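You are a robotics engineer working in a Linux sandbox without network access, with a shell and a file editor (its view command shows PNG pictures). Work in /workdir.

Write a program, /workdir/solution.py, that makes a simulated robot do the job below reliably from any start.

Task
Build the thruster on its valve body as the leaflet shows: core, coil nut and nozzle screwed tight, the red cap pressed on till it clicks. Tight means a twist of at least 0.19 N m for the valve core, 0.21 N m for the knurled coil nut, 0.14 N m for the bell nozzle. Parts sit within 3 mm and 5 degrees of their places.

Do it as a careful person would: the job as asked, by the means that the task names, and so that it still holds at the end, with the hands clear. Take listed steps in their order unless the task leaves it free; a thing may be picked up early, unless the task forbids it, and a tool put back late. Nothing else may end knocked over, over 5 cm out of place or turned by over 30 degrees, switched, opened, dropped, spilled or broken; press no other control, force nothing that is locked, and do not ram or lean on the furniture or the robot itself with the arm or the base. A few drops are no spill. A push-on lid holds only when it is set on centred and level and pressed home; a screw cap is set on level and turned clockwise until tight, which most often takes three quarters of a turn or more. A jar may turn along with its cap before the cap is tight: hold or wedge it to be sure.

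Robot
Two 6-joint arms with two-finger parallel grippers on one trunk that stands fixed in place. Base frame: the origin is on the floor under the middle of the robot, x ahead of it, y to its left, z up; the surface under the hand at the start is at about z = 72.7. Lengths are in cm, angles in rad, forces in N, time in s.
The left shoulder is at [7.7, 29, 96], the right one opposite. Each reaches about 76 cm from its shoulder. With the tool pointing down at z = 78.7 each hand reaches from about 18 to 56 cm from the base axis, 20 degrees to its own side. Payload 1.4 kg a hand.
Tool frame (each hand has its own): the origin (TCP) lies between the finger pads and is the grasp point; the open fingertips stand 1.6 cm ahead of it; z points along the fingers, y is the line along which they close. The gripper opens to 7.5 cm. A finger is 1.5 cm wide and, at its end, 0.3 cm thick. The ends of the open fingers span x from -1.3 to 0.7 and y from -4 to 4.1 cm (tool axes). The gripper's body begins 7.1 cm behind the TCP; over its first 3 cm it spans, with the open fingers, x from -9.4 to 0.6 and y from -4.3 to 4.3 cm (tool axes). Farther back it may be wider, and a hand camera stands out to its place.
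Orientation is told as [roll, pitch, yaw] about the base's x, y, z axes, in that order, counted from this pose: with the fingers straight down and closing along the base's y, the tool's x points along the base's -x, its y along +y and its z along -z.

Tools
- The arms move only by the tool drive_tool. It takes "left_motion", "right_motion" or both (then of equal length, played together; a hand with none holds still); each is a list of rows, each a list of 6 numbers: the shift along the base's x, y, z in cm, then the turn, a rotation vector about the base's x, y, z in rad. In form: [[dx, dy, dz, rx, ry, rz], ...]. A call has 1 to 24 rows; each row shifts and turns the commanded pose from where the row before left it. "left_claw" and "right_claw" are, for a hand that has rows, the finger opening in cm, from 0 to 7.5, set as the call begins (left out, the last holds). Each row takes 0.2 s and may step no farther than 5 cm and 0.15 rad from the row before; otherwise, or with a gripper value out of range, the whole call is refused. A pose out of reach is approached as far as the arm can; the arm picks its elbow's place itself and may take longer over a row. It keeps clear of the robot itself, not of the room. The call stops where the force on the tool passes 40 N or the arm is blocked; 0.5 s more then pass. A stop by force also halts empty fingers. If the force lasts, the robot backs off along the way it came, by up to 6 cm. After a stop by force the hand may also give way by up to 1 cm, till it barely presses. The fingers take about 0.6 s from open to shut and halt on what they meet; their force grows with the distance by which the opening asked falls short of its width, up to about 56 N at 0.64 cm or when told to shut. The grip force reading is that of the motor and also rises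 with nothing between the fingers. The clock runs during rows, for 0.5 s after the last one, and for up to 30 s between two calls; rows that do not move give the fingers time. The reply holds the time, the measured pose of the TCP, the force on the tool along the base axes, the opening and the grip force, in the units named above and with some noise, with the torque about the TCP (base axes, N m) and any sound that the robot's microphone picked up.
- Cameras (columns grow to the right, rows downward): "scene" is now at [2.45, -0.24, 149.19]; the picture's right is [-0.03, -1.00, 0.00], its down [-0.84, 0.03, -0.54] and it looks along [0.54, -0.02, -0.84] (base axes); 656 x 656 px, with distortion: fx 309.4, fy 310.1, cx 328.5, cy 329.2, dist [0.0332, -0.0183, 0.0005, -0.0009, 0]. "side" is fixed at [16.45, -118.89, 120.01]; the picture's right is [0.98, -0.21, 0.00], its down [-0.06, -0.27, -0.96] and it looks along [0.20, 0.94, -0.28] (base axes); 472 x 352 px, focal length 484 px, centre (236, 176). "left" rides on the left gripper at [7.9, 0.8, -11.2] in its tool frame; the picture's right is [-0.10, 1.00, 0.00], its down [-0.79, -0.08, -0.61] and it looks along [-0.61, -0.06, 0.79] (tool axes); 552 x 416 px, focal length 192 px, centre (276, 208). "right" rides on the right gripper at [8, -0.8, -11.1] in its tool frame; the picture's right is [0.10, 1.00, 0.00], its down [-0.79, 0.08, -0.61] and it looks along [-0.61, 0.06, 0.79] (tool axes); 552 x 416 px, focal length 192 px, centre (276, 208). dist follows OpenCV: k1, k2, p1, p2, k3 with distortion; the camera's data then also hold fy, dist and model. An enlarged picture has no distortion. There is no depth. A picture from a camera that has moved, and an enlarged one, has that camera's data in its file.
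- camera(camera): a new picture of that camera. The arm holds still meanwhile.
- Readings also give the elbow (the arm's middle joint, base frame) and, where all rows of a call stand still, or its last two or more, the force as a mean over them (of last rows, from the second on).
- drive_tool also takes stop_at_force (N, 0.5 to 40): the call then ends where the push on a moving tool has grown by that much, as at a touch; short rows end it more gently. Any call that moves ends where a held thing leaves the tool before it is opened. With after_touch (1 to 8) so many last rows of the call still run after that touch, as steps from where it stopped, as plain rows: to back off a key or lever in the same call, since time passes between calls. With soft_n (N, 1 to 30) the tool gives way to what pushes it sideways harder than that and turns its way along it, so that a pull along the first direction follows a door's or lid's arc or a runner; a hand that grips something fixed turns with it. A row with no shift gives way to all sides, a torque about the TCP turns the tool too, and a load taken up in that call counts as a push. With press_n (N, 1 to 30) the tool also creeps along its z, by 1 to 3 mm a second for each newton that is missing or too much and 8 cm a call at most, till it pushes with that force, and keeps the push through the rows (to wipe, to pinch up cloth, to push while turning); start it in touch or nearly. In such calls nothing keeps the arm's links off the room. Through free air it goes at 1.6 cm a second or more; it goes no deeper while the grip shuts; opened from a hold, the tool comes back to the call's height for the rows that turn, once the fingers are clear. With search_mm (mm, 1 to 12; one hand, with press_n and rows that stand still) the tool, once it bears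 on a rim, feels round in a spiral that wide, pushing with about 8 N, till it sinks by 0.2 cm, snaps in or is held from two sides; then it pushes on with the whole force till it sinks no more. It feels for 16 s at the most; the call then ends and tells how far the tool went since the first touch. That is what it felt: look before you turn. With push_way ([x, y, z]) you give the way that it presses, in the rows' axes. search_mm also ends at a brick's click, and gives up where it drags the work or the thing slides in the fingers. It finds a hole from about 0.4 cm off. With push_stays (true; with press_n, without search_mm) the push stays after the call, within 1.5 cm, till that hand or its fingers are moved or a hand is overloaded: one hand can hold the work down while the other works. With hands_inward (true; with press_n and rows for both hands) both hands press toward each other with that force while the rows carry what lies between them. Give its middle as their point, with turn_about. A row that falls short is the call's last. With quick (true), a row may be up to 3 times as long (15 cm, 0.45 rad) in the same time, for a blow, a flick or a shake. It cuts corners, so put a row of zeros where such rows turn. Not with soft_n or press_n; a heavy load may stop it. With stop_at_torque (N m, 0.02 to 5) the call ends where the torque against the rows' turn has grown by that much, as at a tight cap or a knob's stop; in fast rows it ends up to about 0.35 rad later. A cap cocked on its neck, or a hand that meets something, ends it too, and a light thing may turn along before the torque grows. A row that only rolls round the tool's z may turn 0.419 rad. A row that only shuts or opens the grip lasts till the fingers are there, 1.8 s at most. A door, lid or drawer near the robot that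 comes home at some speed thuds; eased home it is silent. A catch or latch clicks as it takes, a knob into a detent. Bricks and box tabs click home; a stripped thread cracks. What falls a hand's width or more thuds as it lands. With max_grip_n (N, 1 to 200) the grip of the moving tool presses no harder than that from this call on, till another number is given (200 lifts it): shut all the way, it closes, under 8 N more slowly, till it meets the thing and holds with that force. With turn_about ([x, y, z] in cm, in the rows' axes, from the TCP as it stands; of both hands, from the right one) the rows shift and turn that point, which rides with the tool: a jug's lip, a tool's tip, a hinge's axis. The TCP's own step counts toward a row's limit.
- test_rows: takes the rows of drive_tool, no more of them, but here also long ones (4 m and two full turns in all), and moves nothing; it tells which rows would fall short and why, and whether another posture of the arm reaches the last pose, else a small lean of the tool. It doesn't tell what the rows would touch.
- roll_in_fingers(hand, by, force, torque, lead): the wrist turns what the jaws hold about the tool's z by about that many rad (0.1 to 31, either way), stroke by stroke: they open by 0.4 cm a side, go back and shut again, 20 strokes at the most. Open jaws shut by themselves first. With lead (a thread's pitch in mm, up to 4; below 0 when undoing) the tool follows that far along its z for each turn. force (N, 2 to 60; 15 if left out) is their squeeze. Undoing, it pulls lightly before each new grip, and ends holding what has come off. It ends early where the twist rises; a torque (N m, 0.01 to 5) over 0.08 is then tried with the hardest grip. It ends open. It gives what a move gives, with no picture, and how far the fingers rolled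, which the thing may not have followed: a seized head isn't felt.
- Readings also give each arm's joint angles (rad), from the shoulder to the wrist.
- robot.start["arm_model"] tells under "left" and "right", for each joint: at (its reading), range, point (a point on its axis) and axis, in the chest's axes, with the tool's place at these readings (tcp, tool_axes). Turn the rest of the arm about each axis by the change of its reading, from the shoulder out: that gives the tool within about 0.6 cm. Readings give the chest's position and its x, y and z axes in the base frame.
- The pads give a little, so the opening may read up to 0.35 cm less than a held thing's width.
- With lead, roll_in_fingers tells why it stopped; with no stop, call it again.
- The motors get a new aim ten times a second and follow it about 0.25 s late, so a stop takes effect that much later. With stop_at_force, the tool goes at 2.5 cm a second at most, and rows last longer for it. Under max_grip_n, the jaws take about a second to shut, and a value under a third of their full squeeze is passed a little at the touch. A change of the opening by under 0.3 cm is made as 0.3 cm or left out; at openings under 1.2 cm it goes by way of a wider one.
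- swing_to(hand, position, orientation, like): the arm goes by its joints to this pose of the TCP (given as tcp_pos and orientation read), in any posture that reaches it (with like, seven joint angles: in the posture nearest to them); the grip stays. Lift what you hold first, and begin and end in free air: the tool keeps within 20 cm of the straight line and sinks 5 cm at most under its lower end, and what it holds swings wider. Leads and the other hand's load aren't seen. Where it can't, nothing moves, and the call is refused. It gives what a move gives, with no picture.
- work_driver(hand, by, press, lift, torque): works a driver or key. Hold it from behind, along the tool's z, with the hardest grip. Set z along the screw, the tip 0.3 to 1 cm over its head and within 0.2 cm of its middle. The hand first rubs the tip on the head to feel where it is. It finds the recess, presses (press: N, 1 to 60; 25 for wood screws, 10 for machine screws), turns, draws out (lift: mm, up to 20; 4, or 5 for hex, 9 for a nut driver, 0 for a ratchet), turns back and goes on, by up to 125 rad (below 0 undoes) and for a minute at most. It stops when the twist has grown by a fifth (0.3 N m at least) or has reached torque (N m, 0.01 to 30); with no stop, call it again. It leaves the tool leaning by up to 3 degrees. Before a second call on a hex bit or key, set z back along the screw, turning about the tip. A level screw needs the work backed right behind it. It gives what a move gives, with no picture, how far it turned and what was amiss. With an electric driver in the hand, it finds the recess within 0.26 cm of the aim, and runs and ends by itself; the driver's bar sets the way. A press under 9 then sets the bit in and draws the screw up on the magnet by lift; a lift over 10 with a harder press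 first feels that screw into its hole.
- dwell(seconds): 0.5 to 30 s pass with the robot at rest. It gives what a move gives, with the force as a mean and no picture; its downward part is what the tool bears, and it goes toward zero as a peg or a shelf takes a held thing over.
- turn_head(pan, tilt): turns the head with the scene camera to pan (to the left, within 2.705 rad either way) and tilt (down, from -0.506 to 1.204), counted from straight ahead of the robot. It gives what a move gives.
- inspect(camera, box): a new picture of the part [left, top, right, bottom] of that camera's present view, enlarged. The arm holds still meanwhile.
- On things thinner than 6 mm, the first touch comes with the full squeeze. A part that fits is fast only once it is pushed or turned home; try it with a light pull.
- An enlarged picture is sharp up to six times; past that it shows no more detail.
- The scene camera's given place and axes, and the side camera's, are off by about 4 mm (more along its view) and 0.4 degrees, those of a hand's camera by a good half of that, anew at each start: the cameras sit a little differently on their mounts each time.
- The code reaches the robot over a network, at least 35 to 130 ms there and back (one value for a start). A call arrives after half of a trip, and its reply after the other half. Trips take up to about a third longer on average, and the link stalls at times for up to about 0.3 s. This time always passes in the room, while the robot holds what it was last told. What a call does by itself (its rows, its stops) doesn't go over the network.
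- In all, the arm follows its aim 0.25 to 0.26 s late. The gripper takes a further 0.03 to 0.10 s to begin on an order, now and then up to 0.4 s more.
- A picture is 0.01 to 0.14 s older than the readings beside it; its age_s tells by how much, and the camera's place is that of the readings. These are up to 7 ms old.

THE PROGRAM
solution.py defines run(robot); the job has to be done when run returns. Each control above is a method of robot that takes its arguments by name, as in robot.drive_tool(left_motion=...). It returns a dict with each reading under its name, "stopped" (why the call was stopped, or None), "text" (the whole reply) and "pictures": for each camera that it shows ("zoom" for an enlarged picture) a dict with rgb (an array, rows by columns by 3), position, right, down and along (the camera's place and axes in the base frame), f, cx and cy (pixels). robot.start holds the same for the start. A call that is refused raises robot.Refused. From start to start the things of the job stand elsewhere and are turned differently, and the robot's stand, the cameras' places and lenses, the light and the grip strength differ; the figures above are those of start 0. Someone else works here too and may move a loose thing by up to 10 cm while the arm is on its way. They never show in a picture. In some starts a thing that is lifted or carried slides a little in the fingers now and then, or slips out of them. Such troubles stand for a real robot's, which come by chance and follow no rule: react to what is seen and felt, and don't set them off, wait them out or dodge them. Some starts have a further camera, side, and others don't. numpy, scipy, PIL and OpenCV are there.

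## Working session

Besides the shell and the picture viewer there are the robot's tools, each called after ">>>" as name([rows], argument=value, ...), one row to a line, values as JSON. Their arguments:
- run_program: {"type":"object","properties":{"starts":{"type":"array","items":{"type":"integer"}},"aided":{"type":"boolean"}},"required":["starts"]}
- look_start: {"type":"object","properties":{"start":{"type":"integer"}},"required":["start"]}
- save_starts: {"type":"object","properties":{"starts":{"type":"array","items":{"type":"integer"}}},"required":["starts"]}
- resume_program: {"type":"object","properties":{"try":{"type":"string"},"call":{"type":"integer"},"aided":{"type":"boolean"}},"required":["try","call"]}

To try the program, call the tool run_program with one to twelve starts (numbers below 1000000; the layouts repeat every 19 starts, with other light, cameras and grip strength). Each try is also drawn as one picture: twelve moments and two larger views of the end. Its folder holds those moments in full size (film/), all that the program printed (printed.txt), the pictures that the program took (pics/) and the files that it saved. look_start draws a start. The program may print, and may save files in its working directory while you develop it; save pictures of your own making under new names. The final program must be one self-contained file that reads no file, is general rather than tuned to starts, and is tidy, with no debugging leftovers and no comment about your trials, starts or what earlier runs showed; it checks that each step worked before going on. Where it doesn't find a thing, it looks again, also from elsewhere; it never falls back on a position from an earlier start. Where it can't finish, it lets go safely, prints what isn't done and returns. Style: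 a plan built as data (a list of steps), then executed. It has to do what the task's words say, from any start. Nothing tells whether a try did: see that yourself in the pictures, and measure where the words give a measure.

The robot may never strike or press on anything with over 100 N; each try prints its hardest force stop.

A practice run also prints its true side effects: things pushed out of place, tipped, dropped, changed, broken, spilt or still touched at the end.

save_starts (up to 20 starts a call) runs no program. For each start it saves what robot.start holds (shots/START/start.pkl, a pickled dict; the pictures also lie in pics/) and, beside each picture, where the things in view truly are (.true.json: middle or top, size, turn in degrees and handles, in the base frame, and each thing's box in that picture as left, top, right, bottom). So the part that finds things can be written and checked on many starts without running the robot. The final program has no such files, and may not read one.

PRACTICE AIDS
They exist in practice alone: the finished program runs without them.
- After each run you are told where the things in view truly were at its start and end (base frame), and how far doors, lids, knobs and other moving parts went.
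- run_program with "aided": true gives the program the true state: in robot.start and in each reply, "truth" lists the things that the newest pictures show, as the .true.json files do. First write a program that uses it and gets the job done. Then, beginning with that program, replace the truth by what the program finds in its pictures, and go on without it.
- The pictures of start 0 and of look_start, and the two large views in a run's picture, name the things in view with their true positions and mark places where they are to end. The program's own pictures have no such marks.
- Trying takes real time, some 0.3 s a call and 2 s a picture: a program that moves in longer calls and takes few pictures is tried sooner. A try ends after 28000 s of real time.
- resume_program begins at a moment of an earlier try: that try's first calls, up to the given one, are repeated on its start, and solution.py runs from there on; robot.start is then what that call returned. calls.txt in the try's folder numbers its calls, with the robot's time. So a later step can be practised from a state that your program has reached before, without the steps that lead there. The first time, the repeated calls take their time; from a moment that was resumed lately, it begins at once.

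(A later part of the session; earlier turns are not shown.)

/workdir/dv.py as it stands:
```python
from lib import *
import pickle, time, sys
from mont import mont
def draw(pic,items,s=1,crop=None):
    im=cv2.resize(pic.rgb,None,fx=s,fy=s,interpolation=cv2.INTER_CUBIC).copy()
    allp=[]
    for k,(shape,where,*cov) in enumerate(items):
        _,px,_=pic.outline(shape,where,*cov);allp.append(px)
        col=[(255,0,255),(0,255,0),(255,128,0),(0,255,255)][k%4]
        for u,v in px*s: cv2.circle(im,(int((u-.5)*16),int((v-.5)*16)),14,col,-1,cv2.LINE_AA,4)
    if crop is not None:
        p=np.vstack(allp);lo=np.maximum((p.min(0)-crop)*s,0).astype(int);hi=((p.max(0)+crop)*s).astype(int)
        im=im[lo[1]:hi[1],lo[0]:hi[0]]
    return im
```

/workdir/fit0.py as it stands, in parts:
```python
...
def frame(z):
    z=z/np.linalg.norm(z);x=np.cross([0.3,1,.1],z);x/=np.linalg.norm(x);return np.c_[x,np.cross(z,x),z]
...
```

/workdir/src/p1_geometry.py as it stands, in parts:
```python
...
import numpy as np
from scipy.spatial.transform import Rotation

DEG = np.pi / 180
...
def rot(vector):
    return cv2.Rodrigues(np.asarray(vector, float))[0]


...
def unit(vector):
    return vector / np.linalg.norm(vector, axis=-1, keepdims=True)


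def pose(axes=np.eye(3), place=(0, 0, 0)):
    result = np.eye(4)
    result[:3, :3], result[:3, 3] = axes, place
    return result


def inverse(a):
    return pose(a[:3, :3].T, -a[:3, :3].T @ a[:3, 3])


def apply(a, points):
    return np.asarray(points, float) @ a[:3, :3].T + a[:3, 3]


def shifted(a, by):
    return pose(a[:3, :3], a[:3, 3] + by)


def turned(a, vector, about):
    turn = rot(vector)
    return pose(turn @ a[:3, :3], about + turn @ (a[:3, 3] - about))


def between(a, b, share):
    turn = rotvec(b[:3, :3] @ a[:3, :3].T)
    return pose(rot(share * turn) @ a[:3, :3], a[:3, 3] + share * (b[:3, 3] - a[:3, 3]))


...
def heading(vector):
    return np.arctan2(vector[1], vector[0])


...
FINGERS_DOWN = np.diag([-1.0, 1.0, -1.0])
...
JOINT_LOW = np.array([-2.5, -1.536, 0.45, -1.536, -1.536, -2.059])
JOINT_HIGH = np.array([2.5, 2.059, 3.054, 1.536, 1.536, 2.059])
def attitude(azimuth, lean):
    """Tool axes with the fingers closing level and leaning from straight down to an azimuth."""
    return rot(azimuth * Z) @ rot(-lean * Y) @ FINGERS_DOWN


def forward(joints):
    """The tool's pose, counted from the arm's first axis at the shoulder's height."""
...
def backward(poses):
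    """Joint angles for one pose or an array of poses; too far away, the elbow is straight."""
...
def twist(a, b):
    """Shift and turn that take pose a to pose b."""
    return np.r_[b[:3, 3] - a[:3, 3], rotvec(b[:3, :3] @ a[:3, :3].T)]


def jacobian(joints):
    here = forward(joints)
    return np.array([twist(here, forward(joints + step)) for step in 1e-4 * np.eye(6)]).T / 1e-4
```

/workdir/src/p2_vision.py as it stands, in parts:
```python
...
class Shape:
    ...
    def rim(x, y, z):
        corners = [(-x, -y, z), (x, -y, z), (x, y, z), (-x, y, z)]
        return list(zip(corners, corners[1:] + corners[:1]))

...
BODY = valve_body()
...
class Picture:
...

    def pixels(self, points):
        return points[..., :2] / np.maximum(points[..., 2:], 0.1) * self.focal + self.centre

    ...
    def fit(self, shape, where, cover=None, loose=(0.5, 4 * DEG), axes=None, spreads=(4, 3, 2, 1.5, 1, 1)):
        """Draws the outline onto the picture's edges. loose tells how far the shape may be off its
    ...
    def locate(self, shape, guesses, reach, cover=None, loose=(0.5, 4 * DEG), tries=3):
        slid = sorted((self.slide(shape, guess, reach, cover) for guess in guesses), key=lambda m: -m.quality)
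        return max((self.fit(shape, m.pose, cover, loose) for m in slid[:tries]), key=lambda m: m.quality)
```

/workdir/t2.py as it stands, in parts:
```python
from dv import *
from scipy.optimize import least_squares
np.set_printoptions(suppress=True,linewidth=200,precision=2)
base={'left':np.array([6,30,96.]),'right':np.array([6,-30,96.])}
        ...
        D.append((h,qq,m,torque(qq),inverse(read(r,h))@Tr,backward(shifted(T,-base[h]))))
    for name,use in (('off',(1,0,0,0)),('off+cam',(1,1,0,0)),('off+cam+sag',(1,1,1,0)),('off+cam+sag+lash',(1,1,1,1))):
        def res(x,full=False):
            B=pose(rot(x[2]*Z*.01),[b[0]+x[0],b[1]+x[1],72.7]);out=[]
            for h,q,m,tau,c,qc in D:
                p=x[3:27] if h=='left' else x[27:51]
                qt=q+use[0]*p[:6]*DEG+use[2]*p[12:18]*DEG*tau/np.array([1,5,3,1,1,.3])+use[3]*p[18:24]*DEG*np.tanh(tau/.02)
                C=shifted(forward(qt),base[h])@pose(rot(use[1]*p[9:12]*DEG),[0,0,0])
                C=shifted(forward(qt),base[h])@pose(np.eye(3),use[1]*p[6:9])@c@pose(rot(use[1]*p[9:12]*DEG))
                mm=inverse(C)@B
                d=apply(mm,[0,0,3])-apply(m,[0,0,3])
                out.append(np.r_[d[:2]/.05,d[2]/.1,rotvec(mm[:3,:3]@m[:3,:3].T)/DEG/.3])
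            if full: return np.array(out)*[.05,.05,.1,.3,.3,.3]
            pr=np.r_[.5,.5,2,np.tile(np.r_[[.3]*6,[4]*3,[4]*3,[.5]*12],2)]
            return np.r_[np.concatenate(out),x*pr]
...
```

```bash
cd /workdir && export OMP_NUM_THREADS=1 OPENBLAS_NUM_THREADS=1 && sed -e "s/np.tanh(tau\/.02)/np.sign(qc-q)/" -e "s/(('off',(1,0,0,0)),('off+cam',(1,1,0,0)),('off+cam+sag',(1,1,1,0)),/(/" -e "s/(1,1,1,1))):/(1,1,1,1)),):/" t2.py > t2b.py && python3 t2b.py
```

```text
2 off+cam+sag+lash 45 rms [0.04 0.06 0.1  0.25 0.23 0.21] med [0.03 0.04 0.05 0.18 0.14 0.17] body [-0.27  0.42  1.87]
   L [ 1.56 -0.79 -0.14  1.98 -0.94 -2.1 ] [ 0.34  0.12 -0.08 -0.2  -0.07 -0.09] [-0.    0.41  0.51  0.46  0.68  1.24] [-0.19 -0.17 -0.02 -0.14 -0.16 -0.26]
   R [ 0.57  0.28  0.44 -0.63  0.25  0.93] [ 0.   -0.02 -0.23 -0.01 -0.   -0.02] [ 0.    0.04 -0.05  0.63  0.21 -0.24] [-0.16 -0.08 -0.03 -0.17 -0.27 -0.29]
5 off+cam+sag+lash 44 rms [0.04 0.05 0.08 0.23 0.14 0.15] med [0.02 0.02 0.05 0.11 0.07 0.1 ] body [0.41 1.03 0.61]
   L [-0.05  1.66 -1.97  3.78  2.88 -3.48] [ 0.14 -0.12  0.14  0.08 -0.04  0.04] [-0.   -0.11  0.15  0.88 -0.29  1.66] [-0.22 -0.11  0.   -0.11 -0.16 -0.22]
   R [ 0.47  0.24 -0.06  1.07  0.21 -1.41] [-0.02 -0.04  0.04 -0.02  0.14  0.15] [-0.    0.09 -0.1   0.48  0.46 -0.06] [-0.18 -0.1   0.02 -0.08 -0.18 -0.14]
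13 off+cam+sag+lash 42 rms [0.05 0.05 0.08 0.26 0.14 0.13] med [0.03 0.02 0.04 0.12 0.1  0.08] body [ 1.85 -1.3  -2.73]
   L [-1.92 -1.51  0.04 -4.29 -0.01 -3.52] [ 0.3  -0.05 -0.01 -0.23  0.08  0.1 ] [ 0.    0.56 -0.21  0.5   0.92 -0.57] [-0.14 -0.01 -0.01 -0.04 -0.18 -0.2 ]
   R [-0.88  0.11 -0.13 -1.03 -3.06 -2.13] [-0.1   0.09  0.38 -0.15 -0.05 -0.02] [ 0.    0.09 -0.    0.33  0.1  -0.73] [-0.16 -0.09 -0.02 -0.09 -0.18 -0.18]
14 off+cam+sag+lash 41 rms [0.04 0.06 0.06 0.28 0.18 0.15] med [0.02 0.03 0.03 0.14 0.07 0.1 ] body [-1.23  0.21 -0.82]
   L [-0.88 -0.13  0.16  1.39  0.92 -3.27] [ 0.07 -0.31 -0.07 -0.01  0.02  0.14] [-0.    0.17  0.1   0.32  0.61  0.2 ] [-0.18 -0.15 -0.05 -0.12 -0.13 -0.14]
   R [ 0.02  2.85 -2.2   5.09 -3.03  1.96] [-0.06  0.14  0.11  0.13  0.09  0.02] [ 0.   -0.38  0.02  0.6  -0.93  0.07] [-0.21 -0.15  0.03 -0.11 -0.29 -0.14]
```

```bash
cd /workdir
cat > src/p3_arm.py <<'EOF'
# ------------------------------------------------------------------ arms

GEAR_PLAY = np.array([3.1, 1.8, 0.3, 2.0, 3.2, 3.2]) * 1e-3
FRICTION_LAG = np.array([10.0, 29.0, 18.0, 28.0, 25.0, 19.0]) * 1e-3
LAG_NOISE = np.array([1.8, 2.5, 3.0, 3.0, 2.5, 2.2]) * 1e-3
STIFFNESS = np.array([80.0, 80.0, 80.0, 10.0, 10.0, 10.0]) * 100
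ERROR_SIZES = np.r_[np.array([1.2, 1.0, 1.2, 3.0, 3.0, 3.0]) * DEG, [0.7] * 3, [0.25] * 3, [0.3 * DEG] * 3]
ROW_LIMIT = np.array([4.8, 0.145])
OPEN = 7.5


def stride(a, b):
    step = twist(a, b)
    return np.array([np.linalg.norm(step[:3]), np.linalg.norm(step[3:])])


class Arm:
    """One arm. It makes up for the friction and the play of its joints, and for the errors of its
    readings, which it learns from pictures of the valve body."""

    def __init__(self, robot, side):
        self.robot, self.side, self.sign = robot, side, 1 if side == "left" else -1
        self.base = np.array([6.0, 30.0 * self.sign, 96.0])
        self.errors, self.sightings = np.zeros(15), []
        self.command = self.read_pose(robot.start)
        self.lens = inverse(self.command) @ Picture(robot.start["pictures"][side]).pose
        self.links = backward(shifted(self.command, -self.base))
        self.lag = FRICTION_LAG.copy()
        self.doubt = np.array([np.diag([0.012, 0.2 * lag]) ** 2 for lag in FRICTION_LAG])
        self.claw, self.gap, self.stopped = OPEN, OPEN, None

    def read_pose(self, reply):
        axes = Rotation.from_euler("xyz", reply[self.side + "_orientation"]).as_matrix() @ FINGERS_DOWN
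        return pose(axes, reply[self.side + "_tcp_pos"])

    @property
    def joints(self):
        return self.links + self.errors[:6]

    @property
    def tool(self):
        return self.tool_at(self.joints)

    @property
    def camera(self):
        return self.camera_at(self.links, self.errors)

    @property
    def aim(self):
        return backward(shifted(self.command, -self.base)) + self.errors[:6]

    def tool_at(self, joints):
        return shifted(forward(joints), self.base + self.errors[6:9])

    def joints_for(self, poses):
        poses = np.array(poses)
        poses[..., :3, 3] -= self.base + self.errors[6:9]
        return backward(poses)

    def room(self, joints):
        """How far the joints are from their nearest limit."""
        read = joints - self.errors[:6]
        return np.minimum(read - JOINT_LOW, JOINT_HIGH - read).min(-1)

    def camera_at(self, links, errors):
        tool = shifted(forward(links + errors[:6]), self.base + errors[6:9])
        return tool @ self.lens @ pose(rot(errors[12:]), errors[9:12])

    def learn(self, place, seen):
        """Takes in that a thing at a known place was seen at this pose in the camera's frame."""
        def misfit(scaled):
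            rows = [scaled]
            for links, known, there in self.sightings:
                off = twist(there, inverse(self.camera_at(links, scaled * ERROR_SIZES)) @ known)
                rows.append(off / (0.08, 0.08, 0.12, 0.3 * DEG, 0.3 * DEG, 0.3 * DEG))
            return np.concatenate(rows)

        self.sightings.append((self.links, place, seen))
        self.errors = least_squares(misfit, self.errors / ERROR_SIZES, loss="soft_l1", f_scale=3.0).x * ERROR_SIZES

    def look(self, points, rim):
        """An enlarged picture of these points and of rim cm round them."""
        seen = apply(inverse(self.camera), points).reshape(-1, 3)
        depth = np.maximum(seen[:, 2:], 3.0)
        whole = Picture.of(self.robot.start, self.side)
        return whole.enlarged(self.robot, self.side, seen[:, :2] / depth, rim / depth)

    # -------------------------------------------------------------- motion

    def drive(self, aims, **options):
        """Sends the aims for the joints, one or more rows for each, and reads where the arm has got to."""
        rows, last = [], self.command
        for aim in np.clip(np.array(aims) - self.errors[:6], JOINT_LOW + 0.005, JOINT_HIGH - 0.005):
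            target = shifted(forward(aim), self.base)
            count = int((stride(last, target) / ROW_LIMIT).max()) + 1
            rows += [twist(last, target) / count] * count
            last = target
        for first in range(0, len(rows), 24):
            chunk = rows[first:first + 24]
            reply = self.robot.drive_tool(**{self.side + "_motion": [row.tolist() for row in chunk],
                                             self.side + "_claw": self.claw}, **options)
            for row in chunk:
                self.command = pose(rot(row[3:]) @ self.command[:3, :3], self.command[:3, 3] + row[:3])
            self.take(reply)
            if self.stopped:
                self.command = self.read_pose(reply)
                self.doubt[:, 0, 0] += 0.02 ** 2
                break

    def take(self, reply):
        read = backward(shifted(self.read_pose(reply), -self.base))
        self.links = np.clip(self.links, read - GEAR_PLAY, read + GEAR_PLAY)
        self.gap, self.stopped, self.reply = reply[self.side + "_finger_gap"], reply["stopped"], reply

    def follow(self, path, push=None, free=True, **options):
        """Goes through a path of joint angles. The aim leads each joint by its friction lag, and by
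        what it takes to push with a force and a torque (N, N cm) about the TCP."""
        aims, here = [], self.joints
        way = np.clip((self.aim - here) / self.lag, -0.6, 0.6) * free
        run = np.zeros(6)
        for joints in path:
            moves = np.abs(joints - here) > 0.0015
            way = np.where(moves, np.sign(joints - here), way)
            run = np.where(run * way > 0, run, 0) + moves * (joints - here)
            here = np.where(moves, joints, here)
            aims.append(joints + way * self.lag + (0 if push is None else jacobian(joints).T @ push / STIFFNESS))
        start = self.joints
        self.drive(aims, **options)
        self.doubt += np.diag([0.008, 0.003]) ** 2 * np.minimum(np.abs(self.joints - start).max() + 0.02, 1.0)
        if free and push is None and not self.stopped:
            self.note_lag(np.where(np.abs(run) > 0.015, way, 0.0))

    def note_lag(self, way):
        """After a free move: corrects the lag and the belief about the command, for each joint that ran."""
        aim = self.aim
        for index in np.flatnonzero(way):
            slope = np.array([1.0, way[index]])
            surprise = aim[index] - self.joints[index] - way[index] * self.lag[index]
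            gain = self.doubt[index] @ slope / (slope @ self.doubt[index] @ slope + LAG_NOISE[index] ** 2)
            self.doubt[index] -= np.outer(gain, slope @ self.doubt[index])
            aim[index] -= gain[0] * surprise
            self.lag[index] += gain[1] * surprise
        self.lag = np.clip(self.lag, 0.5 * FRICTION_LAG, 1.7 * FRICTION_LAG)
        self.command = shifted(forward(aim - self.errors[:6]), self.base)

    def paced(self, path, speed):
        """Times a finely divided path: up to speed cm a row, with a soft start and a slow end."""
        path = np.vstack([self.joints, path])
        poses = [forward(joints) for joints in path]
        steps = [max((stride(a, b) * (1, 30)).max(), 25 * np.abs(change).max())
                 for a, b, change in zip(poses, poses[1:], np.diff(path, axis=0))]
        along = np.r_[0, np.cumsum(steps)]
        marks = [0.0]
        while marks[-1] < along[-1]:
            left = along[-1] - marks[-1]
            marks.append(marks[-1] + min(speed, 1.2 + marks[-1], 0.25 + 0.45 * left))
        marks = np.array(marks[1:] or [0.0]) * along[-1] / max(marks[-1], 1e-9)
        return np.array([np.interp(marks, along, column) for column in path.T]).T

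    def line(self, start, end):
        count = int((stride(start, end) / (0.7, 0.03)).max()) + 1
        return self.joints_for([between(start, end, (index + 1) / count) for index in range(count)])

    def go_straight(self, target, speed=2.0, **options):
        self.follow(self.paced(self.line(self.tool, target), speed), **options)

    def settle(self, target, point, within=(0.05, 0.05, 0.15), tries=4):
        """Brings a point of the tool to its place by small steps. A joint that starts to move jumps
        a little, so only those joints are used whose step is worth that."""
        weight = 1 / np.r_[within, 1.0 * DEG, 1.0 * DEG, 8 * DEG]
        at = pose(np.eye(3), point)
        for _ in range(tries):
            here = self.tool @ at
            off = weight * twist(here, target @ at)
            slopes = weight[:, None] * np.array([twist(here, self.tool_at(self.joints + step) @ at)
                                                 for step in 1e-4 * np.eye(6)]).T / 1e-4
            best, least = None, 0.85 * off @ off - 0.8
            for used in itertools.product((False, True), repeat=6):
                part = slopes * used
                step = np.linalg.solve(part.T @ part + 400 * np.eye(6), part.T @ off)
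                cost = np.sum((part @ step - off) ** 2) + np.sum((part * LAG_NOISE) ** 2)
                if cost < least:
                    best, least = step, cost
            if best is None:
                return
            self.follow([self.joints + best] * 2)

    def grip(self, opening, force=200):
        self.claw = opening
        self.drive([self.aim], max_grip_n=force)


EOF
python3 - <<'EOF'
import re
p='/workdir/src/p2_vision.py';s=open(p).read()
s=s.replace('''    def pixels(self, points):
''','''    @classmethod
    def of(cls, reply, name):
        return cls(reply["pictures"][name])

    def enlarged(self, robot, camera, bearings, rims):
        """A new picture of the part of this view that holds the bearings (x / z, y / z), with a rim."""
        low, high = (bearings - rims).min(0), (bearings + rims).max(0)
        size = self.size * np.clip(((high - low) * self.focal / self.size).max(), 1 / 6, 1)
        corner = np.clip((low + high) / 2 * self.focal + self.centre - size / 2, 0, self.size - size)
        box = np.round(np.r_[corner, corner + size]).astype(int).tolist()
        return Picture.of(robot.inspect(camera=camera, box=box), "zoom")

    def pixels(self, points):
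''',1)
open(p,'w').write(s)
p='/workdir/src/p1_geometry.py';s=open(p).read()
s=s.replace("from scipy.spatial","from scipy.optimize import least_squares\nfrom scipy.spatial")
open(p,'w').write(s)
EOF
cat > e5.py <<'EOF'
import pickle
def run(robot):
    arms={h:Arm(robot,h) for h in ('left','right')}
    B={2:(46.4,4.6),5:(50.9,4.4),13:(52,-2),14:(46.5,3.5)}
    f=[t for t in robot.start['truth'] if 'filter' in t['name']][0]['centre'][0]
    st={41.2:2,25.1:5,52.1:13,52.5:14}[f]
    body=pose(np.eye(3),[*B[st],72.7]);b=body[:3,3]
    np.set_printoptions(suppress=True,precision=2,linewidth=200)
    def joint_move(a,T,speed=4):
        q=a.joints_for(T);a.follow(a.paced(np.linspace(a.joints,q,20)[1:],speed))
        e=twist(a.tool,T);print(a.side,'move err',e[:3],e[3:]/DEG,'lag',a.lag*1e3,a.stopped,a.reply['time_s'])
    park=lambda a: pose(attitude(a.sign*.9,.2),[24,a.sign*50,100])
    for a in arms.values(): joint_move(a,park(a))
    log=[]
    for a in arms.values():
        az0=heading(b-a.base)
        for daz,lean,dist in ((0,.1,24),(-.7*a.sign,.5,21),(.6*a.sign,.6,21)):
            R=attitude(az0+daz,lean);T=pose(R,b+[0,0,2]-R@(a.lens[:3,3]+dist*unit(a.lens[:3,2]+[.12,0,0.1])))
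            joint_move(a,T)
            pic=a.look(b+[0,0,2],10)
            g=inverse(a.camera)@body
            m=pic.locate(BODY,[g]+[turned(g,s*4*DEG*ax,g[:3,3]) for s in(-1,1) for ax in np.eye(3)],pic.focal*.2,loose=(1.5,5*DEG))
            m=pic.fit(BODY,m.pose,loose=(1.5,5*DEG))
            e=twist(g,m.pose);print(' seen',round(m.quality,2),e[:3],e[3:]/DEG)
            a.learn(body,m.pose);print(' errors',a.errors[:6]/DEG,a.errors[6:12])
        # settle tests
        g=np.random.default_rng(0)
        for k in range(6):
            T=pose(attitude(az0+g.uniform(-.4,.4),.7),b+[0,0,g.uniform(9,16)])
            a.go_straight(shifted(T,[0,0,3]));a.go_straight(T)
            e=twist(a.tool,T);s=f'{k} first {e[:3]*10}'
            for i in range(4):
                t=a.reply['time_s'];a.settle(T,[0,0,1],tries=1)
                if a.reply['time_s']==t:break
                s+=f' -> {twist(a.tool,T)[:3]*10}'
            pic=a.look(b+[0,0,2],7);gg=inverse(a.camera)@body
            m=pic.locate(BODY,[gg],pic.focal*.05);m=pic.fit(BODY,m.pose)
            print(s,'| seen',round(m.quality,2),10*(apply(a.camera@m.pose,[0,0,4.5])-apply(body,[0,0,4.5])))
        # press on the block's top
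        a.claw=0.
        for daz,lean in ((0,.5),(.5,.75)):
            T=pose(attitude(az0+daz,lean),b+[0,0,4.55+1.2])
            a.go_straight(shifted(T,[0,0,4]));a.go_straight(shifted(T,[0,0,1.]))
            q=a.joints_for(T)
            for F in (0,2,4,8,12,16,22,30,12,4):
                a.follow([q,q,q,q],push=np.r_[0,0,-F,0,0,0.],free=False)
                e=twist(T,a.tool);r=a.reply
                print('push',F,r[a.side+'_ft_force'],r[a.side+'_torque'],'off',e[:3],e[3:]/DEG,'lag',(a.aim-a.joints)*1e3,a.stopped)
                log.append((a.side,F,a.joints,a.aim,{k:v for k,v in r.items() if k!='pictures'}))
            a.go_straight(shifted(T,[0,0,5]))
        a.claw=3.
        if a.side=='left':
            cam=np.array(robot.start['pictures']['scene']['position']);p=np.array([36,5,100.])
            y=unit(cam-p);z=unit(np.cross(y,[1,0,0.]));z*=-np.sign(z[1]);
            best=None
            for sy in(1,-1):
              for ang in np.arange(0,6.28,.1):
                zz=rot(ang*y)@z;T=pose(np.c_[np.cross(sy*y,zz),sy*y,zz],p);rm=a.room(a.joints_for(T))
                if best is None or rm>best[0]:best=(rm,T)
            print('side view',best[0]);joint_move(a,shifted(a.tool,[-5,0,10]));joint_move(a,best[1])
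            w=Picture.of(robot.start,'scene');x=apply(inverse(w.pose)@a.tool,[[0,0,-6]])
            pic=w.enlarged(robot,'scene',x[:,:2]/x[:,2:],14/x[:,2:])
            pickle.dump((a.tool,pic.pose,pic.focal,pic.centre,pic.rgb),open('side.pkl','wb'))
        else: joint_move(a,shifted(a.tool,[-5,0,10]))
        joint_move(a,park(a))
    pickle.dump(log,open('log.pkl','wb'))
EOF
cat src/p1* src/p2* src/p3* > lib.py; cat lib.py e5.py > solution.py; python3 -c "import solution"
```

```text
(no output)
```

>>> run_program(starts=[5,14], aided=true)

```text
start 5: the program ran to its end; ended at 200 s after 134 calls; force stops 0; side effects: none; picture: runs/009_start5/film.png
truly, at the start (base frame, cm): sintered gas filter middle [25.1, 12.6, 74.0], turned -83.0 degrees; solenoid coil middle [54.4, 24.8, 74.1], turned 119.0 degrees; coil shield middle [54.2, -30.0, 73.6], turned 93.0 degrees; valve core middle [40.9, -18.4, 74.8], turned 116.0 degrees; knurled coil nut middle [30.2, 0.1, 73.4], turned -103.0 degrees; bell nozzle middle [48.3, -7.2, 74.3], turned 123.0 degrees; nozzle dust cap middle [42.9, 45.5, 73.5], turned 14.0 degrees; mirror segment middle [39.0, -57.0, 73.5], turned -96.0 degrees; mirror segment middle [47.5, -57.0, 73.5], turned -76.0 degrees; mirror segment middle [39.0, -66.0, 73.5], turned -70.0 degrees; mirror segment middle [47.5, -66.0, 73.5], turned -87.0 degrees; leaflet middle [71.5, 12.9, 86.0], turned -89.0 degrees
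truly, at the end (base frame, cm): sintered gas filter middle [25.1, 12.6, 74.0], turned -83.0 degrees; solenoid coil middle [54.4, 24.8, 74.1], turned 119.0 degrees; coil shield middle [54.2, -30.0, 73.6], turned 93.0 degrees; valve core middle [40.9, -18.4, 74.8], turned 116.0 degrees; knurled coil nut middle [30.2, 0.1, 73.4], turned -103.0 degrees; bell nozzle middle [48.3, -7.2, 74.3], turned 123.0 degrees; nozzle dust cap middle [42.9, 45.5, 73.5], turned 14.0 degrees; mirror segment middle [39.0, -57.0, 73.5], turned -96.0 degrees; mirror segment middle [39.0, -66.0, 73.5], turned -70.0 degrees; mirror segment middle [47.5, -57.0, 73.5], turned -76.0 degrees; mirror segment middle [47.5, -66.0, 73.5], turned -87.0 degrees
22 [0.7, 1.1, 14.2] [0.06, -0.12, -0.01] off [-0.38 -0.26 -0.51] [-0.78  0.85  0.08] lag [ -0.86 108.27  59.38 123.79   0.68  -1.47] None
push 30 [-1.8, 0.4, 4.7] [-0.03, -0.01, -0.01] off [-0.26 -0.17 -0.38] [-0.5   0.48  0.08] lag [-0.26 -1.8   0.3  -2.   -1.25 -2.7 ] stopped in row 5 (right hand): the arm was blocked (hand on something outside); the commanded pose is now the measured one
push 12 [-0.3, -0.9, 6.3] [0.1, -0.11, 0.01] off [-0.18 -0.11 -0.27] [-0.4   0.34  0.08] lag [-0.86 42.15 20.67 54.21  1.02 -1.47] None
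push 4 [-2.7, -2.3, 0.3] [0.02, -0.03, -0.02] off [-0.17 -0.1  -0.21] [-0.36  0.31  0.06] lag [ -0.86 -12.03 -11.27  -7.05   1.3   -1.02] None
push 0 [-0.4, -0.5, 1.1] [-0.05, -0.01, -0.01] off [-0.21  0.02 -0.17] [-0.05  0.51  0.3 ] lag [ -0.69  36.83  19.86 -35.77  20.   -22.1 ] None
push 2 [2.3, 1.0, -0.7] [0.03, 0.01, -0.01] off [ 0.03 -0.27 -0.21] [-0.92 -0.08 -0.51] lag [ -0.69 -27.15   8.05 -12.74 -15.98  -1.11] None
push 4 [-0.2, 0.0, 1.7] [0.02, -0.02, -0.02] off [ 0.01 -0.28 -0.24] [-0.92 -0.07 -0.51] lag [-0.69 26.31 15.21 10.83 28.96 -1.11] None
push 8 [1.0, -0.3, 3.4] [0.01, -0.02, -0.03] off [-0.45 -0.56 -0.83] [-1.74  1.26 -0.48] lag [-0.69 46.58 14.09 35.28 14.13 -1.11] None
push 12 [3.0, 2.4, 6.3] [-0.04, 0.07, -0.02] off [-0.51 -0.58 -0.88] [-1.75  1.35 -0.45] lag [-0.69 34.37 47.97 80.44 -0.96 -1.04] None
push 16 [2.3, 2.7, 8.3] [-0.01, 0.05, -0.03] off [-0.58 -0.63 -0.95] [-1.86  1.54 -0.47] lag [ -0.69  61.34  45.45 123.15 -15.18  -0.6 ] None
push 22 [1.0, 0.2, 0.7] [0.0, 0.0, 0.03] off [-0.56 -0.61 -0.94] [-1.83  1.49 -0.47] lag [-0.67 -1.77 -0.04 -2.    0.84 -1.56] stopped in row 4 (right hand): the arm was blocked (hand on something outside); the commanded pose is now the measured one
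push 30 [0.1, 0.7, 1.1] [-0.03, 0.03, 0.02] off [-0.56 -0.61 -0.98] [-1.78  1.42 -0.47] lag [-0.07 -0.85  0.3  -2.    0.48 -2.07] stopped in row 7 (right hand): the arm was blocked (hand on something outside); the commanded pose is now the measured one
push 12 [2.1, 0.6, 6.2] [-0.02, 0.06, -0.02] off [-0.56 -0.59 -0.96] [-1.71  1.44 -0.42] lag [-0.69 33.84 26.74 82.94 -2.48 -0.6 ] None
push 4 [0.4, -0.8, -0.6] [0.01, -0.04, -0.06] off [-0.57 -0.51 -0.89] [-1.48  1.47 -0.27] lag [ -0.69 -20.73  -6.04  -6.88  21.43  -0.6 ] None
right move err [-0.08 -0.03 -0.28] [0.18 0.27 0.23] lag [13.29 39.73 21.95 28.09 25.68 20.75] None 195.4
right move err [ 0.11 -0.2  -0.4 ] [0.7  0.48 0.  ] lag [14.31 37.42 21.35 27.96 25.37 20.45] None 200.3

start 14: the program ran to its end; ended at 191 s after 121 calls; force stops 0; side effects: none; picture: runs/009_start14/film.png
truly, at the start (base frame, cm): sintered gas filter middle [52.5, -7.5, 74.0], turned -120.0 degrees; solenoid coil middle [40.5, 15.5, 74.1], turned -128.0 degrees; coil shield middle [38.5, -27.0, 73.6], turned -155.0 degrees; valve core middle [33.0, 3.8, 74.8], turned 99.0 degrees; knurled coil nut middle [23.5, 13.2, 73.4], turned 87.0 degrees; bell nozzle middle [40.5, -10.0, 74.3], turned -119.0 degrees; nozzle dust cap middle [35.1, 25.2, 73.5], turned 174.0 degrees; leaflet middle [61.9, 19.6, 86.0], turned -83.0 degrees
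truly, at the end (base frame, cm): sintered gas filter middle [52.5, -7.5, 74.0], turned -120.0 degrees; solenoid coil middle [40.5, 15.5, 74.1], turned -128.0 degrees; coil shield middle [38.5, -27.0, 73.6], turned -155.0 degrees; valve core middle [33.0, 3.8, 74.8], turned 99.0 degrees; knurled coil nut middle [23.5, 13.2, 73.4], turned 87.0 degrees; bell nozzle middle [40.5, -10.0, 74.3], turned -119.0 degrees; nozzle dust cap middle [35.1, 25.2, 73.5], turned 174.0 degrees; mirror segment middle [34.0, -57.0, 73.5], turned -96.0 degrees; mirror segment middle [42.5, -57.0, 73.5], turned -76.0 degrees; mirror segment middle [34.0, -66.0, 73.5], turned -70.0 degrees; mirror segment middle [42.5, -66.0, 73.5], turned -87.0 degrees
.01, -0.09, 0.01] off [-0.54 -0.25 -0.46] [-0.51  0.81  0.24] lag [-12.36 102.85  84.99 137.93 -25.13  -0.94] None
push 30 [-2.3, -0.1, 5.6] [-0.03, 0.0, 0.0] off [-0.21  0.01  0.21] [ 0.19 -0.11  0.23] lag [-1.6 -1.8 -0.3 -2.  -3.2  3.2] stopped in row 5 (right hand): the arm was blocked (hand on something outside); the commanded pose is now the measured one
push 12 [-3.9, -2.2, 19.8] [0.01, -0.1, -0.02] off [-0.2  -0.03 -0.15] [-0.47  0.7   0.19] lag [-11.75 105.15  39.38 102.23 -24.3   -0.94] None
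push 4 [1.3, 1.1, 6.6] [-0.06, 0.02, 0.01] off [-0.09  0.02  0.33] [-0.12  0.12  0.14] lag [ -1.47  -5.59  37.44 -12.02 -22.11  -0.94] None
push 0 [0.4, -0.4, 3.1] [-0.02, 0.0, 0.01] off [-0.09 -0.14 -0.13] [-0.25  0.28 -0.09] lag [  0.86  36.49  18.62 -33.64   1.07 -19.56] None
push 2 [-3.0, -2.2, 0.5] [0.01, -0.07, 0.01] off [-0.1  -0.14 -0.14] [-0.26  0.29 -0.1 ] lag [  0.86  11.95 -14.25 -11.12  -5.84   0.16] None
push 4 [-2.1, -2.8, 1.8] [0.05, 0.0, 0.02] off [-0.07 -0.13 -0.11] [-0.25  0.26 -0.1 ] lag [  0.86  24.5   -4.98  10.61 -13.01   0.16] None
push 8 [0.6, 0.5, 4.9] [-0.06, 0.0, 0.0] off [-0.16 -0.19 -0.29] [-0.39  0.47 -0.1 ] lag [  0.86  47.24  29.23  55.65 -27.34   0.16] None
push 12 [2.0, 2.4, 5.1] [-0.02, 0.03, 0.02] off [-0.17 -0.28 -0.36] [-0.61  0.49 -0.27] lag [  0.86  35.25  23.55  99.73 -37.42   0.7 ] None
push 16 [1.0, 3.1, 7.2] [-0.07, 0.0, -0.01] off [-0.24 -0.33 -0.46] [-0.81  0.77 -0.27] lag [  0.86  58.31  41.54 138.71 -30.42   0.7 ] None
push 22 [-1.6, -0.1, 0.7] [-0.02, -0.01, 0.0] off [-0.2  -0.3  -0.32] [-0.6   0.46 -0.27] lag [ 0.29 -1.8   0.3  -2.    2.01  2.88] stopped in row 4 (right hand): the arm was blocked (hand on something outside); the commanded pose is now the measured one
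push 30 [-2.0, -2.2, 1.0] [-0.06, 0.01, 0.0] off [-0.22 -0.3  -0.36] [-0.54  0.42 -0.25] lag [ 1.29  1.42  0.3  -2.    3.2   2.98] stopped in row 8 (right hand): the arm was blocked (hand on something outside); the commanded pose is now the measured one
push 12 [-3.1, -3.4, 14.1] [0.13, -0.13, -0.02] off [-0.38 -0.22 -0.72] [-0.68  1.42  0.08] lag [  0.86  60.86  33.15 116.94 -26.32   0.7 ] None
push 4 [-0.1, -0.1, 8.0] [-0.05, 0.01, 0.03] off [-0.32 -0.18 -0.46] [-0.49  1.13  0.08] lag [  0.86 -20.21  39.93  -0.78 -40.33   0.66] None
right move err [-0.01 -0.04 -0.13] [-0.16 -0.14  0.28] lag [10.25 37.39 21.4  29.2  21.34 19.46] None 186.2
right move err [ 0.4  -0.33 -0.53] [ 0.34  0.06 -0.05] lag [ 9.96 34.95 21.39 27.42 21.06 19.72] None 191.1
```

```bash
cd /workdir && cut -c1-210 runs/009_start5/printed.txt | head -75
```

```text
left move err [-0.11 -0.01 -0.01] [-0.06  0.35  0.33] lag [10.02 28.79 18.   28.   25.   18.56] None 3.0
right move err [-0.09 -0.01 -0.01] [ 0.42 -0.   -0.26] lag [10.26 28.48 18.24 27.16 24.28 18.97] None 5.9
left move err [-0.72  0.57  0.06] [1.66 1.39 0.06] lag [10.43 27.83 17.51 23.07 25.   18.45] None 10.3
 seen 0.83 [-0.56  2.07  1.03] [-3.91  0.39 -4.7 ]
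 errors [-0.67  0.33  0.43  2.69  3.09 -3.19] [-0.02 -0.09 -0.02 -0.01  0.    0.  ]
left move err [ 1.01 -0.51  0.62] [-1.86 -2.1  -0.02] lag [11.57 29.48 15.4  26.96 27.29 18.29] None 13.2
 seen 0.73 [-0.09  0.09 -0.12] [ 0.05  0.19 -0.07]
 errors [-0.76  0.21  0.29  2.96  3.1  -3.2 ] [ 0.1  -0.12 -0.2   0.02 -0.07 -0.04]
left move err [ 0.14 -0.08 -0.17] [-1.37 -0.24  0.33] lag [10.03 29.69 17.24 30.01 21.82 20.9 ] None 16.9
 seen 0.72 [ 0.04  0.1  -0.26] [-0.05  0.1  -0.09]
 errors [-0.65 -0.17  0.21  3.49  2.97 -3.31] [ 0.24 -0.14 -0.5  -0.09 -0.12  0.01]
0 first [ 0.05  1.14 -4.31] -> [-0.58  0.54 -3.42] -> [-0.1   0.11 -1.11] | seen 0.82 [ 0.51 -0.65 -0.18]
1 first [-0.09  0.39  0.39] | seen 0.8 [ 0.27 -1.25  0.37]
2 first [ 0.03  0.54 -1.68] | seen 0.78 [ 0.39  0.47 -0.15]
3 first [ 0.01 -0.89  0.11] -> [ 0.   -0.08  0.06] | seen 0.8 [ 1.18  0.35 -0.47]
4 first [-0.92  0.18 -0.24] -> [ 1.59 -0.8   2.12] -> [ 0.7  -0.78  1.99] -> [-0.17  0.33 -1.3 ] | seen 0.78 [ 2.22 -0.1   0.58]
5 first [ 0.33 -1.88  0.1 ] -> [ 0.08 -0.57  0.01] | seen 0.79 [ 0.62  0.06 -0.31]
push 0 [-0.1, 0.6, 4.2] [0.03, -0.01, -0.05] off [-0.17  0.15 -0.16] [ 0.18  0.42 -0.01] lag [ -1.43  34.56  19.37 -37.23  24.77   0.91] None
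push 2 [-2.0, 0.2, 0.8] [-0.03, 0.09, -0.02] off [0.08 0.03 0.09] [-0.01 -0.    0.02] lag [ -1.43  11.98 -10.9  -21.91  23.81   0.91] None
push 4 [1.0, -0.6, 7.3] [-0.01, -0.04, 0.01] off [-0.16  0.17 -0.21] [0.17 0.32 0.02] lag [-1.43 24.33 31.51 -2.17  0.65  0.91] None
push 8 [-1.5, 0.2, 5.3] [-0.01, -0.1, 0.02] off [-0.15  0.16 -0.19] [0.17 0.32 0.02] lag [-1.43 48.76  1.74 60.81  0.65  0.91] None
push 12 [-1.2, 0.2, 6.6] [0.0, -0.09, -0.01] off [-0.26  0.23 -0.32] [0.37 0.67 0.02] lag [-1.43 70.96 17.87 85.8   0.64  0.91] None
push 16 [-0.6, 0.9, 7.0] [-0.02, -0.12, 0.04] off [-0.27  0.23 -0.32] [0.38 0.69 0.02] lag [-1.43 60.73 33.05 82.73  0.64  0.91] None
push 22 [2.1, -0.9, 12.2] [-0.06, -0.14, 0.01] off [-0.38  0.29 -0.55] [0.56 0.99 0.02] lag [ -1.43  93.92  54.78 127.13   0.63   0.91] None
push 30 [-3.0, 0.2, 4.7] [-0.03, -0.07, 0.06] off [-0.28  0.24 -0.35] [0.42 0.76 0.02] lag [-0.41 -1.8  -0.3  -1.19 -1.27 -2.24] stopped in row 4 (left hand): the arm was blocked (hand on something outside); th
push 12 [-0.3, 1.3, 8.2] [-0.01, -0.09, 0.04] off [-0.27  0.23 -0.37] [0.38 0.69 0.02] lag [-1.43 35.03 17.7  53.39  0.64  0.91] None
push 4 [0.3, -0.2, 2.0] [-0.01, 0.01, 0.02] off [-0.19  0.19 -0.21] [0.27 0.5  0.02] lag [ -1.43 -11.76 -11.06  -7.87   0.65   0.91] None
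push 0 [-0.8, 0.3, 2.0] [-0.02, 0.06, -0.02] off [-0.17  0.1  -0.17] [ 0.16  0.31 -0.21] lag [-10.    37.1   14.63 -29.06  25.92 -19.74] None
push 2 [-2.9, 1.7, 0.7] [-0.01, -0.03, -0.04] off [-0.19  0.14 -0.2 ] [0.06 0.31 0.11] lag [ -0.51  12.91 -20.44  23.34  16.53  20.29] None
push 4 [-2.2, 1.3, 0.8] [-0.05, -0.03, 0.05] off [-0.47  0.37 -0.35] [ 0.99  1.11 -0.29] lag [ -0.51  25.21 -10.8   26.88 -13.35 -16.02] None
push 8 [-1.6, 1.8, 4.2] [0.02, -0.06, -0.02] off [-0.55  0.35 -0.46] [ 0.71  1.31 -0.06] lag [ -0.51  48.43   3.5   42.2  -25.27  22.54] None
push 12 [-1.4, 1.0, 8.2] [0.03, -0.06, -0.02] off [-0.61  0.39 -0.63] [ 0.83  1.48 -0.06] lag [ -0.51  69.96  18.5   87.35 -16.73  -0.38] None
push 16 [1.9, -0.9, 4.3] [0.09, 0.13, 0.08] off [-0.7   0.41 -0.67] [ 0.92  1.76 -0.13] lag [ -0.51  58.07  35.09 126.75 -29.07  -0.38] None
push 22 [3.5, -1.4, 11.6] [0.11, 0.04, 0.02] off [-0.93  0.49 -0.95] [ 1.16  2.43 -0.26] lag [ -0.51  91.38  58.54 186.   -46.45  -0.38] None
push 30 [0.6, -0.6, 1.6] [0.04, 0.03, 0.02] off [-0.83  0.43 -0.74] [ 1.    2.2  -0.26] lag [-0.91 -1.8  -0.3  -2.    1.08  1.88] stopped in row 5 (left hand): the arm was blocked (hand on something outside); t
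push 12 [1.7, -0.5, 6.6] [0.05, 0.02, -0.01] off [-0.8   0.41 -0.74] [ 0.93  2.09 -0.26] lag [ -0.51  33.17  19.99  76.48 -10.88  -0.38] None
push 4 [-1.2, 0.5, -0.9] [-0.05, -0.01, 0.01] off [-0.69  0.36 -0.53] [ 0.84  1.81 -0.2 ] lag [ -0.51 -13.23  -9.23 -13.82  15.68  -0.38] None
side view 0.24289447859872326
left move err [ 0.07  0.05 -0.05] [ 0.57 -0.17  0.01] lag [ 9.52 36.34 21.55 29.83 22.92 22.84] None 91.5
left move err [ 0.17  0.1  -0.11] [ 0.14  0.22 -0.19] lag [10.87 35.56 19.7  26.97 25.22 22.23] None 95.3
left move err [ 0.    0.09 -0.1 ] [-0.34  0.1   0.23] lag [11.34 34.74 20.51 27.33 24.53 21.94] None 100.3
right move err [-3.15 12.97 -4.35] [-0.48 -1.24 15.32] lag [17.   49.3  10.71 18.02 18.7  20.6 ] None 104.2
 seen 0.75 [-0.92  1.08  0.5 ] [-1.16  0.06 -1.2 ]
 errors [ 0.31  0.13  0.23  0.93  0.55 -1.22] [-0.57 -0.01 -0.19  0.03 -0.06 -0.02]
right move err [-1.03 11.89 -9.61] [ 15.16 -16.53  56.  ] lag [17.  49.3 30.6 47.6 42.5 32.3] None 105.5
 seen 0.75 [ 0.18  0.27 -0.01] [-0.13  0.05 -0.29]
 errors [-0.17  0.23 -0.09  1.22  0.62 -0.84] [-0.68  0.26 -0.37  0.05 -0.07 -0.07]
right move err [ -5.85  16.59 -10.95] [  2.76 -27.16 -16.63] lag [17.  49.3 30.6 47.6 42.5 32.3] None 106.6
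 seen 0.75 [ 0.04 -0.41 -0.01] [ 0.44  0.26 -0.48]
 errors [-0.03  0.42  0.11  0.67  0.65 -1.17] [-0.78  0.03 -0.05  0.07 -0.05 -0.04]
0 first [ -0.14 180.96 -70.46] -> [ 29.93 158.43 -85.63] -> [ 57.82  56.85 -60.66] -> [  1.42  12.6  -93.81] -> [ 10.02  11.27 -84.87] | seen 0.83 [-4.3   2.   -2.13]
1 first [ -4.34  -0.83 -13.59] -> [ 1.7   1.24 -1.78] -> [-0.78 -0.84 -2.93] -> [-1.09  0.65 -2.54] -> [-0.91 -0.61 -2.49] | seen 0.78 [-2.32  1.54 -1.77]
2 first [-2.54 -1.89 -2.04] -> [1.71 1.96 1.47] -> [0.04 0.3  0.44] | seen 0.77 [-2.45  1.85 -1.05]
3 first [-0.52 -0.87 -1.96] -> [-0.9  -0.31 -1.04] -> [-0.51 -0.45 -0.79] | seen 0.8 [-1.81  2.04 -0.82]
4 first [-0.39 -0.33 -2.94] -> [0.01 0.05 2.66] -> [-0.35  0.44  2.34] -> [-0.24  0.15  2.13] | seen 0.82 [-1.71  1.33 -1.11]
5 first [-0.59 -1.07 -1.8 ] -> [3.74 2.57 3.08] -> [-1.09 -0.75  0.13] -> [0.95 0.67 1.64] -> [0.21 0.37 1.03] | seen 0.77 [-3.87  0.41 -1.3 ]
push 0 [0.1, -0.1, 1.0] [-0.03, 0.07, 0.0] off [-0.01 -0.06 -0.03] [ 0.39  0.05 -0.12] lag [ 16.    43.38  11.07 -22.99 -31.8  -18.15] None
push 2 [-2.7, -3.3, 1.3] [0.08, 0.01, 0.0] off [-0.11 -0.09 -0.16] [-0.5   0.24  0.35] lag [ 12.63  47.06 -11.5   40.57 -25.09  14.02] None
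push 4 [3.6, 2.1, 2.3] [-0.03, -0.01, 0.03] off [-0.18 -0.11 -0.23] [-0.4   0.34  0.09] lag [ -0.86 -12.44  38.06  -8.03   1.3  -22.22] None
push 8 [-0.1, 0.2, 1.6] [0.05, -0.08, 0.02] off [-0.15 -0.09 -0.19] [-0.35  0.28  0.08] lag [ -0.86  15.14   6.43  22.6    1.16 -22.16] None
push 12 [2.4, 2.2, 4.6] [0.03, -0.04, -0.01] off [-0.29 -0.2  -0.39] [-0.56  0.55  0.08] lag [-0.86 42.73 40.29 53.96  1.02 -1.47] None
push 16 [1.8, 0.7, 7.2] [0.05, -0.03, -0.02] off [-0.26 -0.17 -0.34] [-0.5   0.48  0.08] lag [-0.86 70.31 33.42 84.59  0.89 -1.47] None
push 22 [0.7, 1.1, 14.2] [0.06, -0.12, -0.01] off [-0.38 -0.26 -0.51] [-0.78  0.85  0.08] lag [ -0.86 108.27  59.38 123.79   0.68  -1.47] None
push 30 [-1.8, 0.4, 4.7] [-0.03, -0.01, -0.01] off [-0.26 -0.17 -0.38] [-0.5   0.48  0.08] lag [-0.26 -1.8   0.3  -2.   -1.25 -2.7 ] stopped in row 5 (right hand): the arm was blocked (hand on something outside
push 12 [-0.3, -0.9, 6.3] [0.1, -0.11, 0.01] off [-0.18 -0.11 -0.27] [-0.4   0.34  0.08] lag [-0.86 42.15 20.67 54.21  1.02 -1.47] None
push 4 [-2.7, -2.3, 0.3] [0.02, -0.03, -0.02] off [-0.17 -0.1  -0.21] [-0.36  0.31  0.06] lag [ -0.86 -12.03 -11.27  -7.05   1.3   -1.02] None
push 0 [-0.4, -0.5, 1.1] [-0.05, -0.01, -0.01] off [-0.21  0.02 -0.17] [-0.05  0.51  0.3 ] lag [ -0.69  36.83  19.86 -35.77  20.   -22.1 ] None
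push 2 [2.3, 1.0, -0.7] [0.03, 0.01, -0.01] off [ 0.03 -0.27 -0.21] [-0.92 -0.08 -0.51] lag [ -0.69 -27.15   8.05 -12.74 -15.98  -1.11] None
push 4 [-0.2, 0.0, 1.7] [0.02, -0.02, -0.02] off [ 0.01 -0.28 -0.24] [-0.92 -0.07 -0.51] lag [-0.69 26.31 15.21 10.83 28.96 -1.11] None
push 8 [1.0, -0.3, 3.4] [0.01, -0.02, -0.03] off [-0.45 -0.56 -0.83] [-1.74  1.26 -0.48] lag [-0.69 46.58 14.09 35.28 14.13 -1.11] None
push 12 [3.0, 2.4, 6.3] [-0.04, 0.07, -0.02] off [-0.51 -0.58 -0.88] [-1.75  1.35 -0.45] lag [-0.69 34.37 47.97 80.44 -0.96 -1.04] None
push 16 [2.3, 2.7, 8.3] [-0.01, 0.05, -0.03] off [-0.58 -0.63 -0.95] [-1.86  1.54 -0.47] lag [ -0.69  61.34  45.45 123.15 -15.18  -0.6 ] None
push 22 [1.0, 0.2, 0.7] [0.0, 0.0, 0.03] off [-0.56 -0.61 -0.94] [-1.83  1.49 -0.47] lag [-0.67 -1.77 -0.04 -2.    0.84 -1.56] stopped in row 4 (right hand): the arm was blocked (hand on something outside); the
push 30 [0.1, 0.7, 1.1] [-0.03, 0.03, 0.02] off [-0.56 -0.61 -0.98] [-1.78  1.42 -0.47] lag [-0.07 -0.85  0.3  -2.    0.48 -2.07] stopped in row 7 (right hand): the arm was blocked (hand on something outside); 
push 12 [2.1, 0.6, 6.2] [-0.02, 0.06, -0.02] off [-0.56 -0.59 -0.96] [-1.71  1.44 -0.42] lag [-0.69 33.84 26.74 82.94 -2.48 -0.6 ] None
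```

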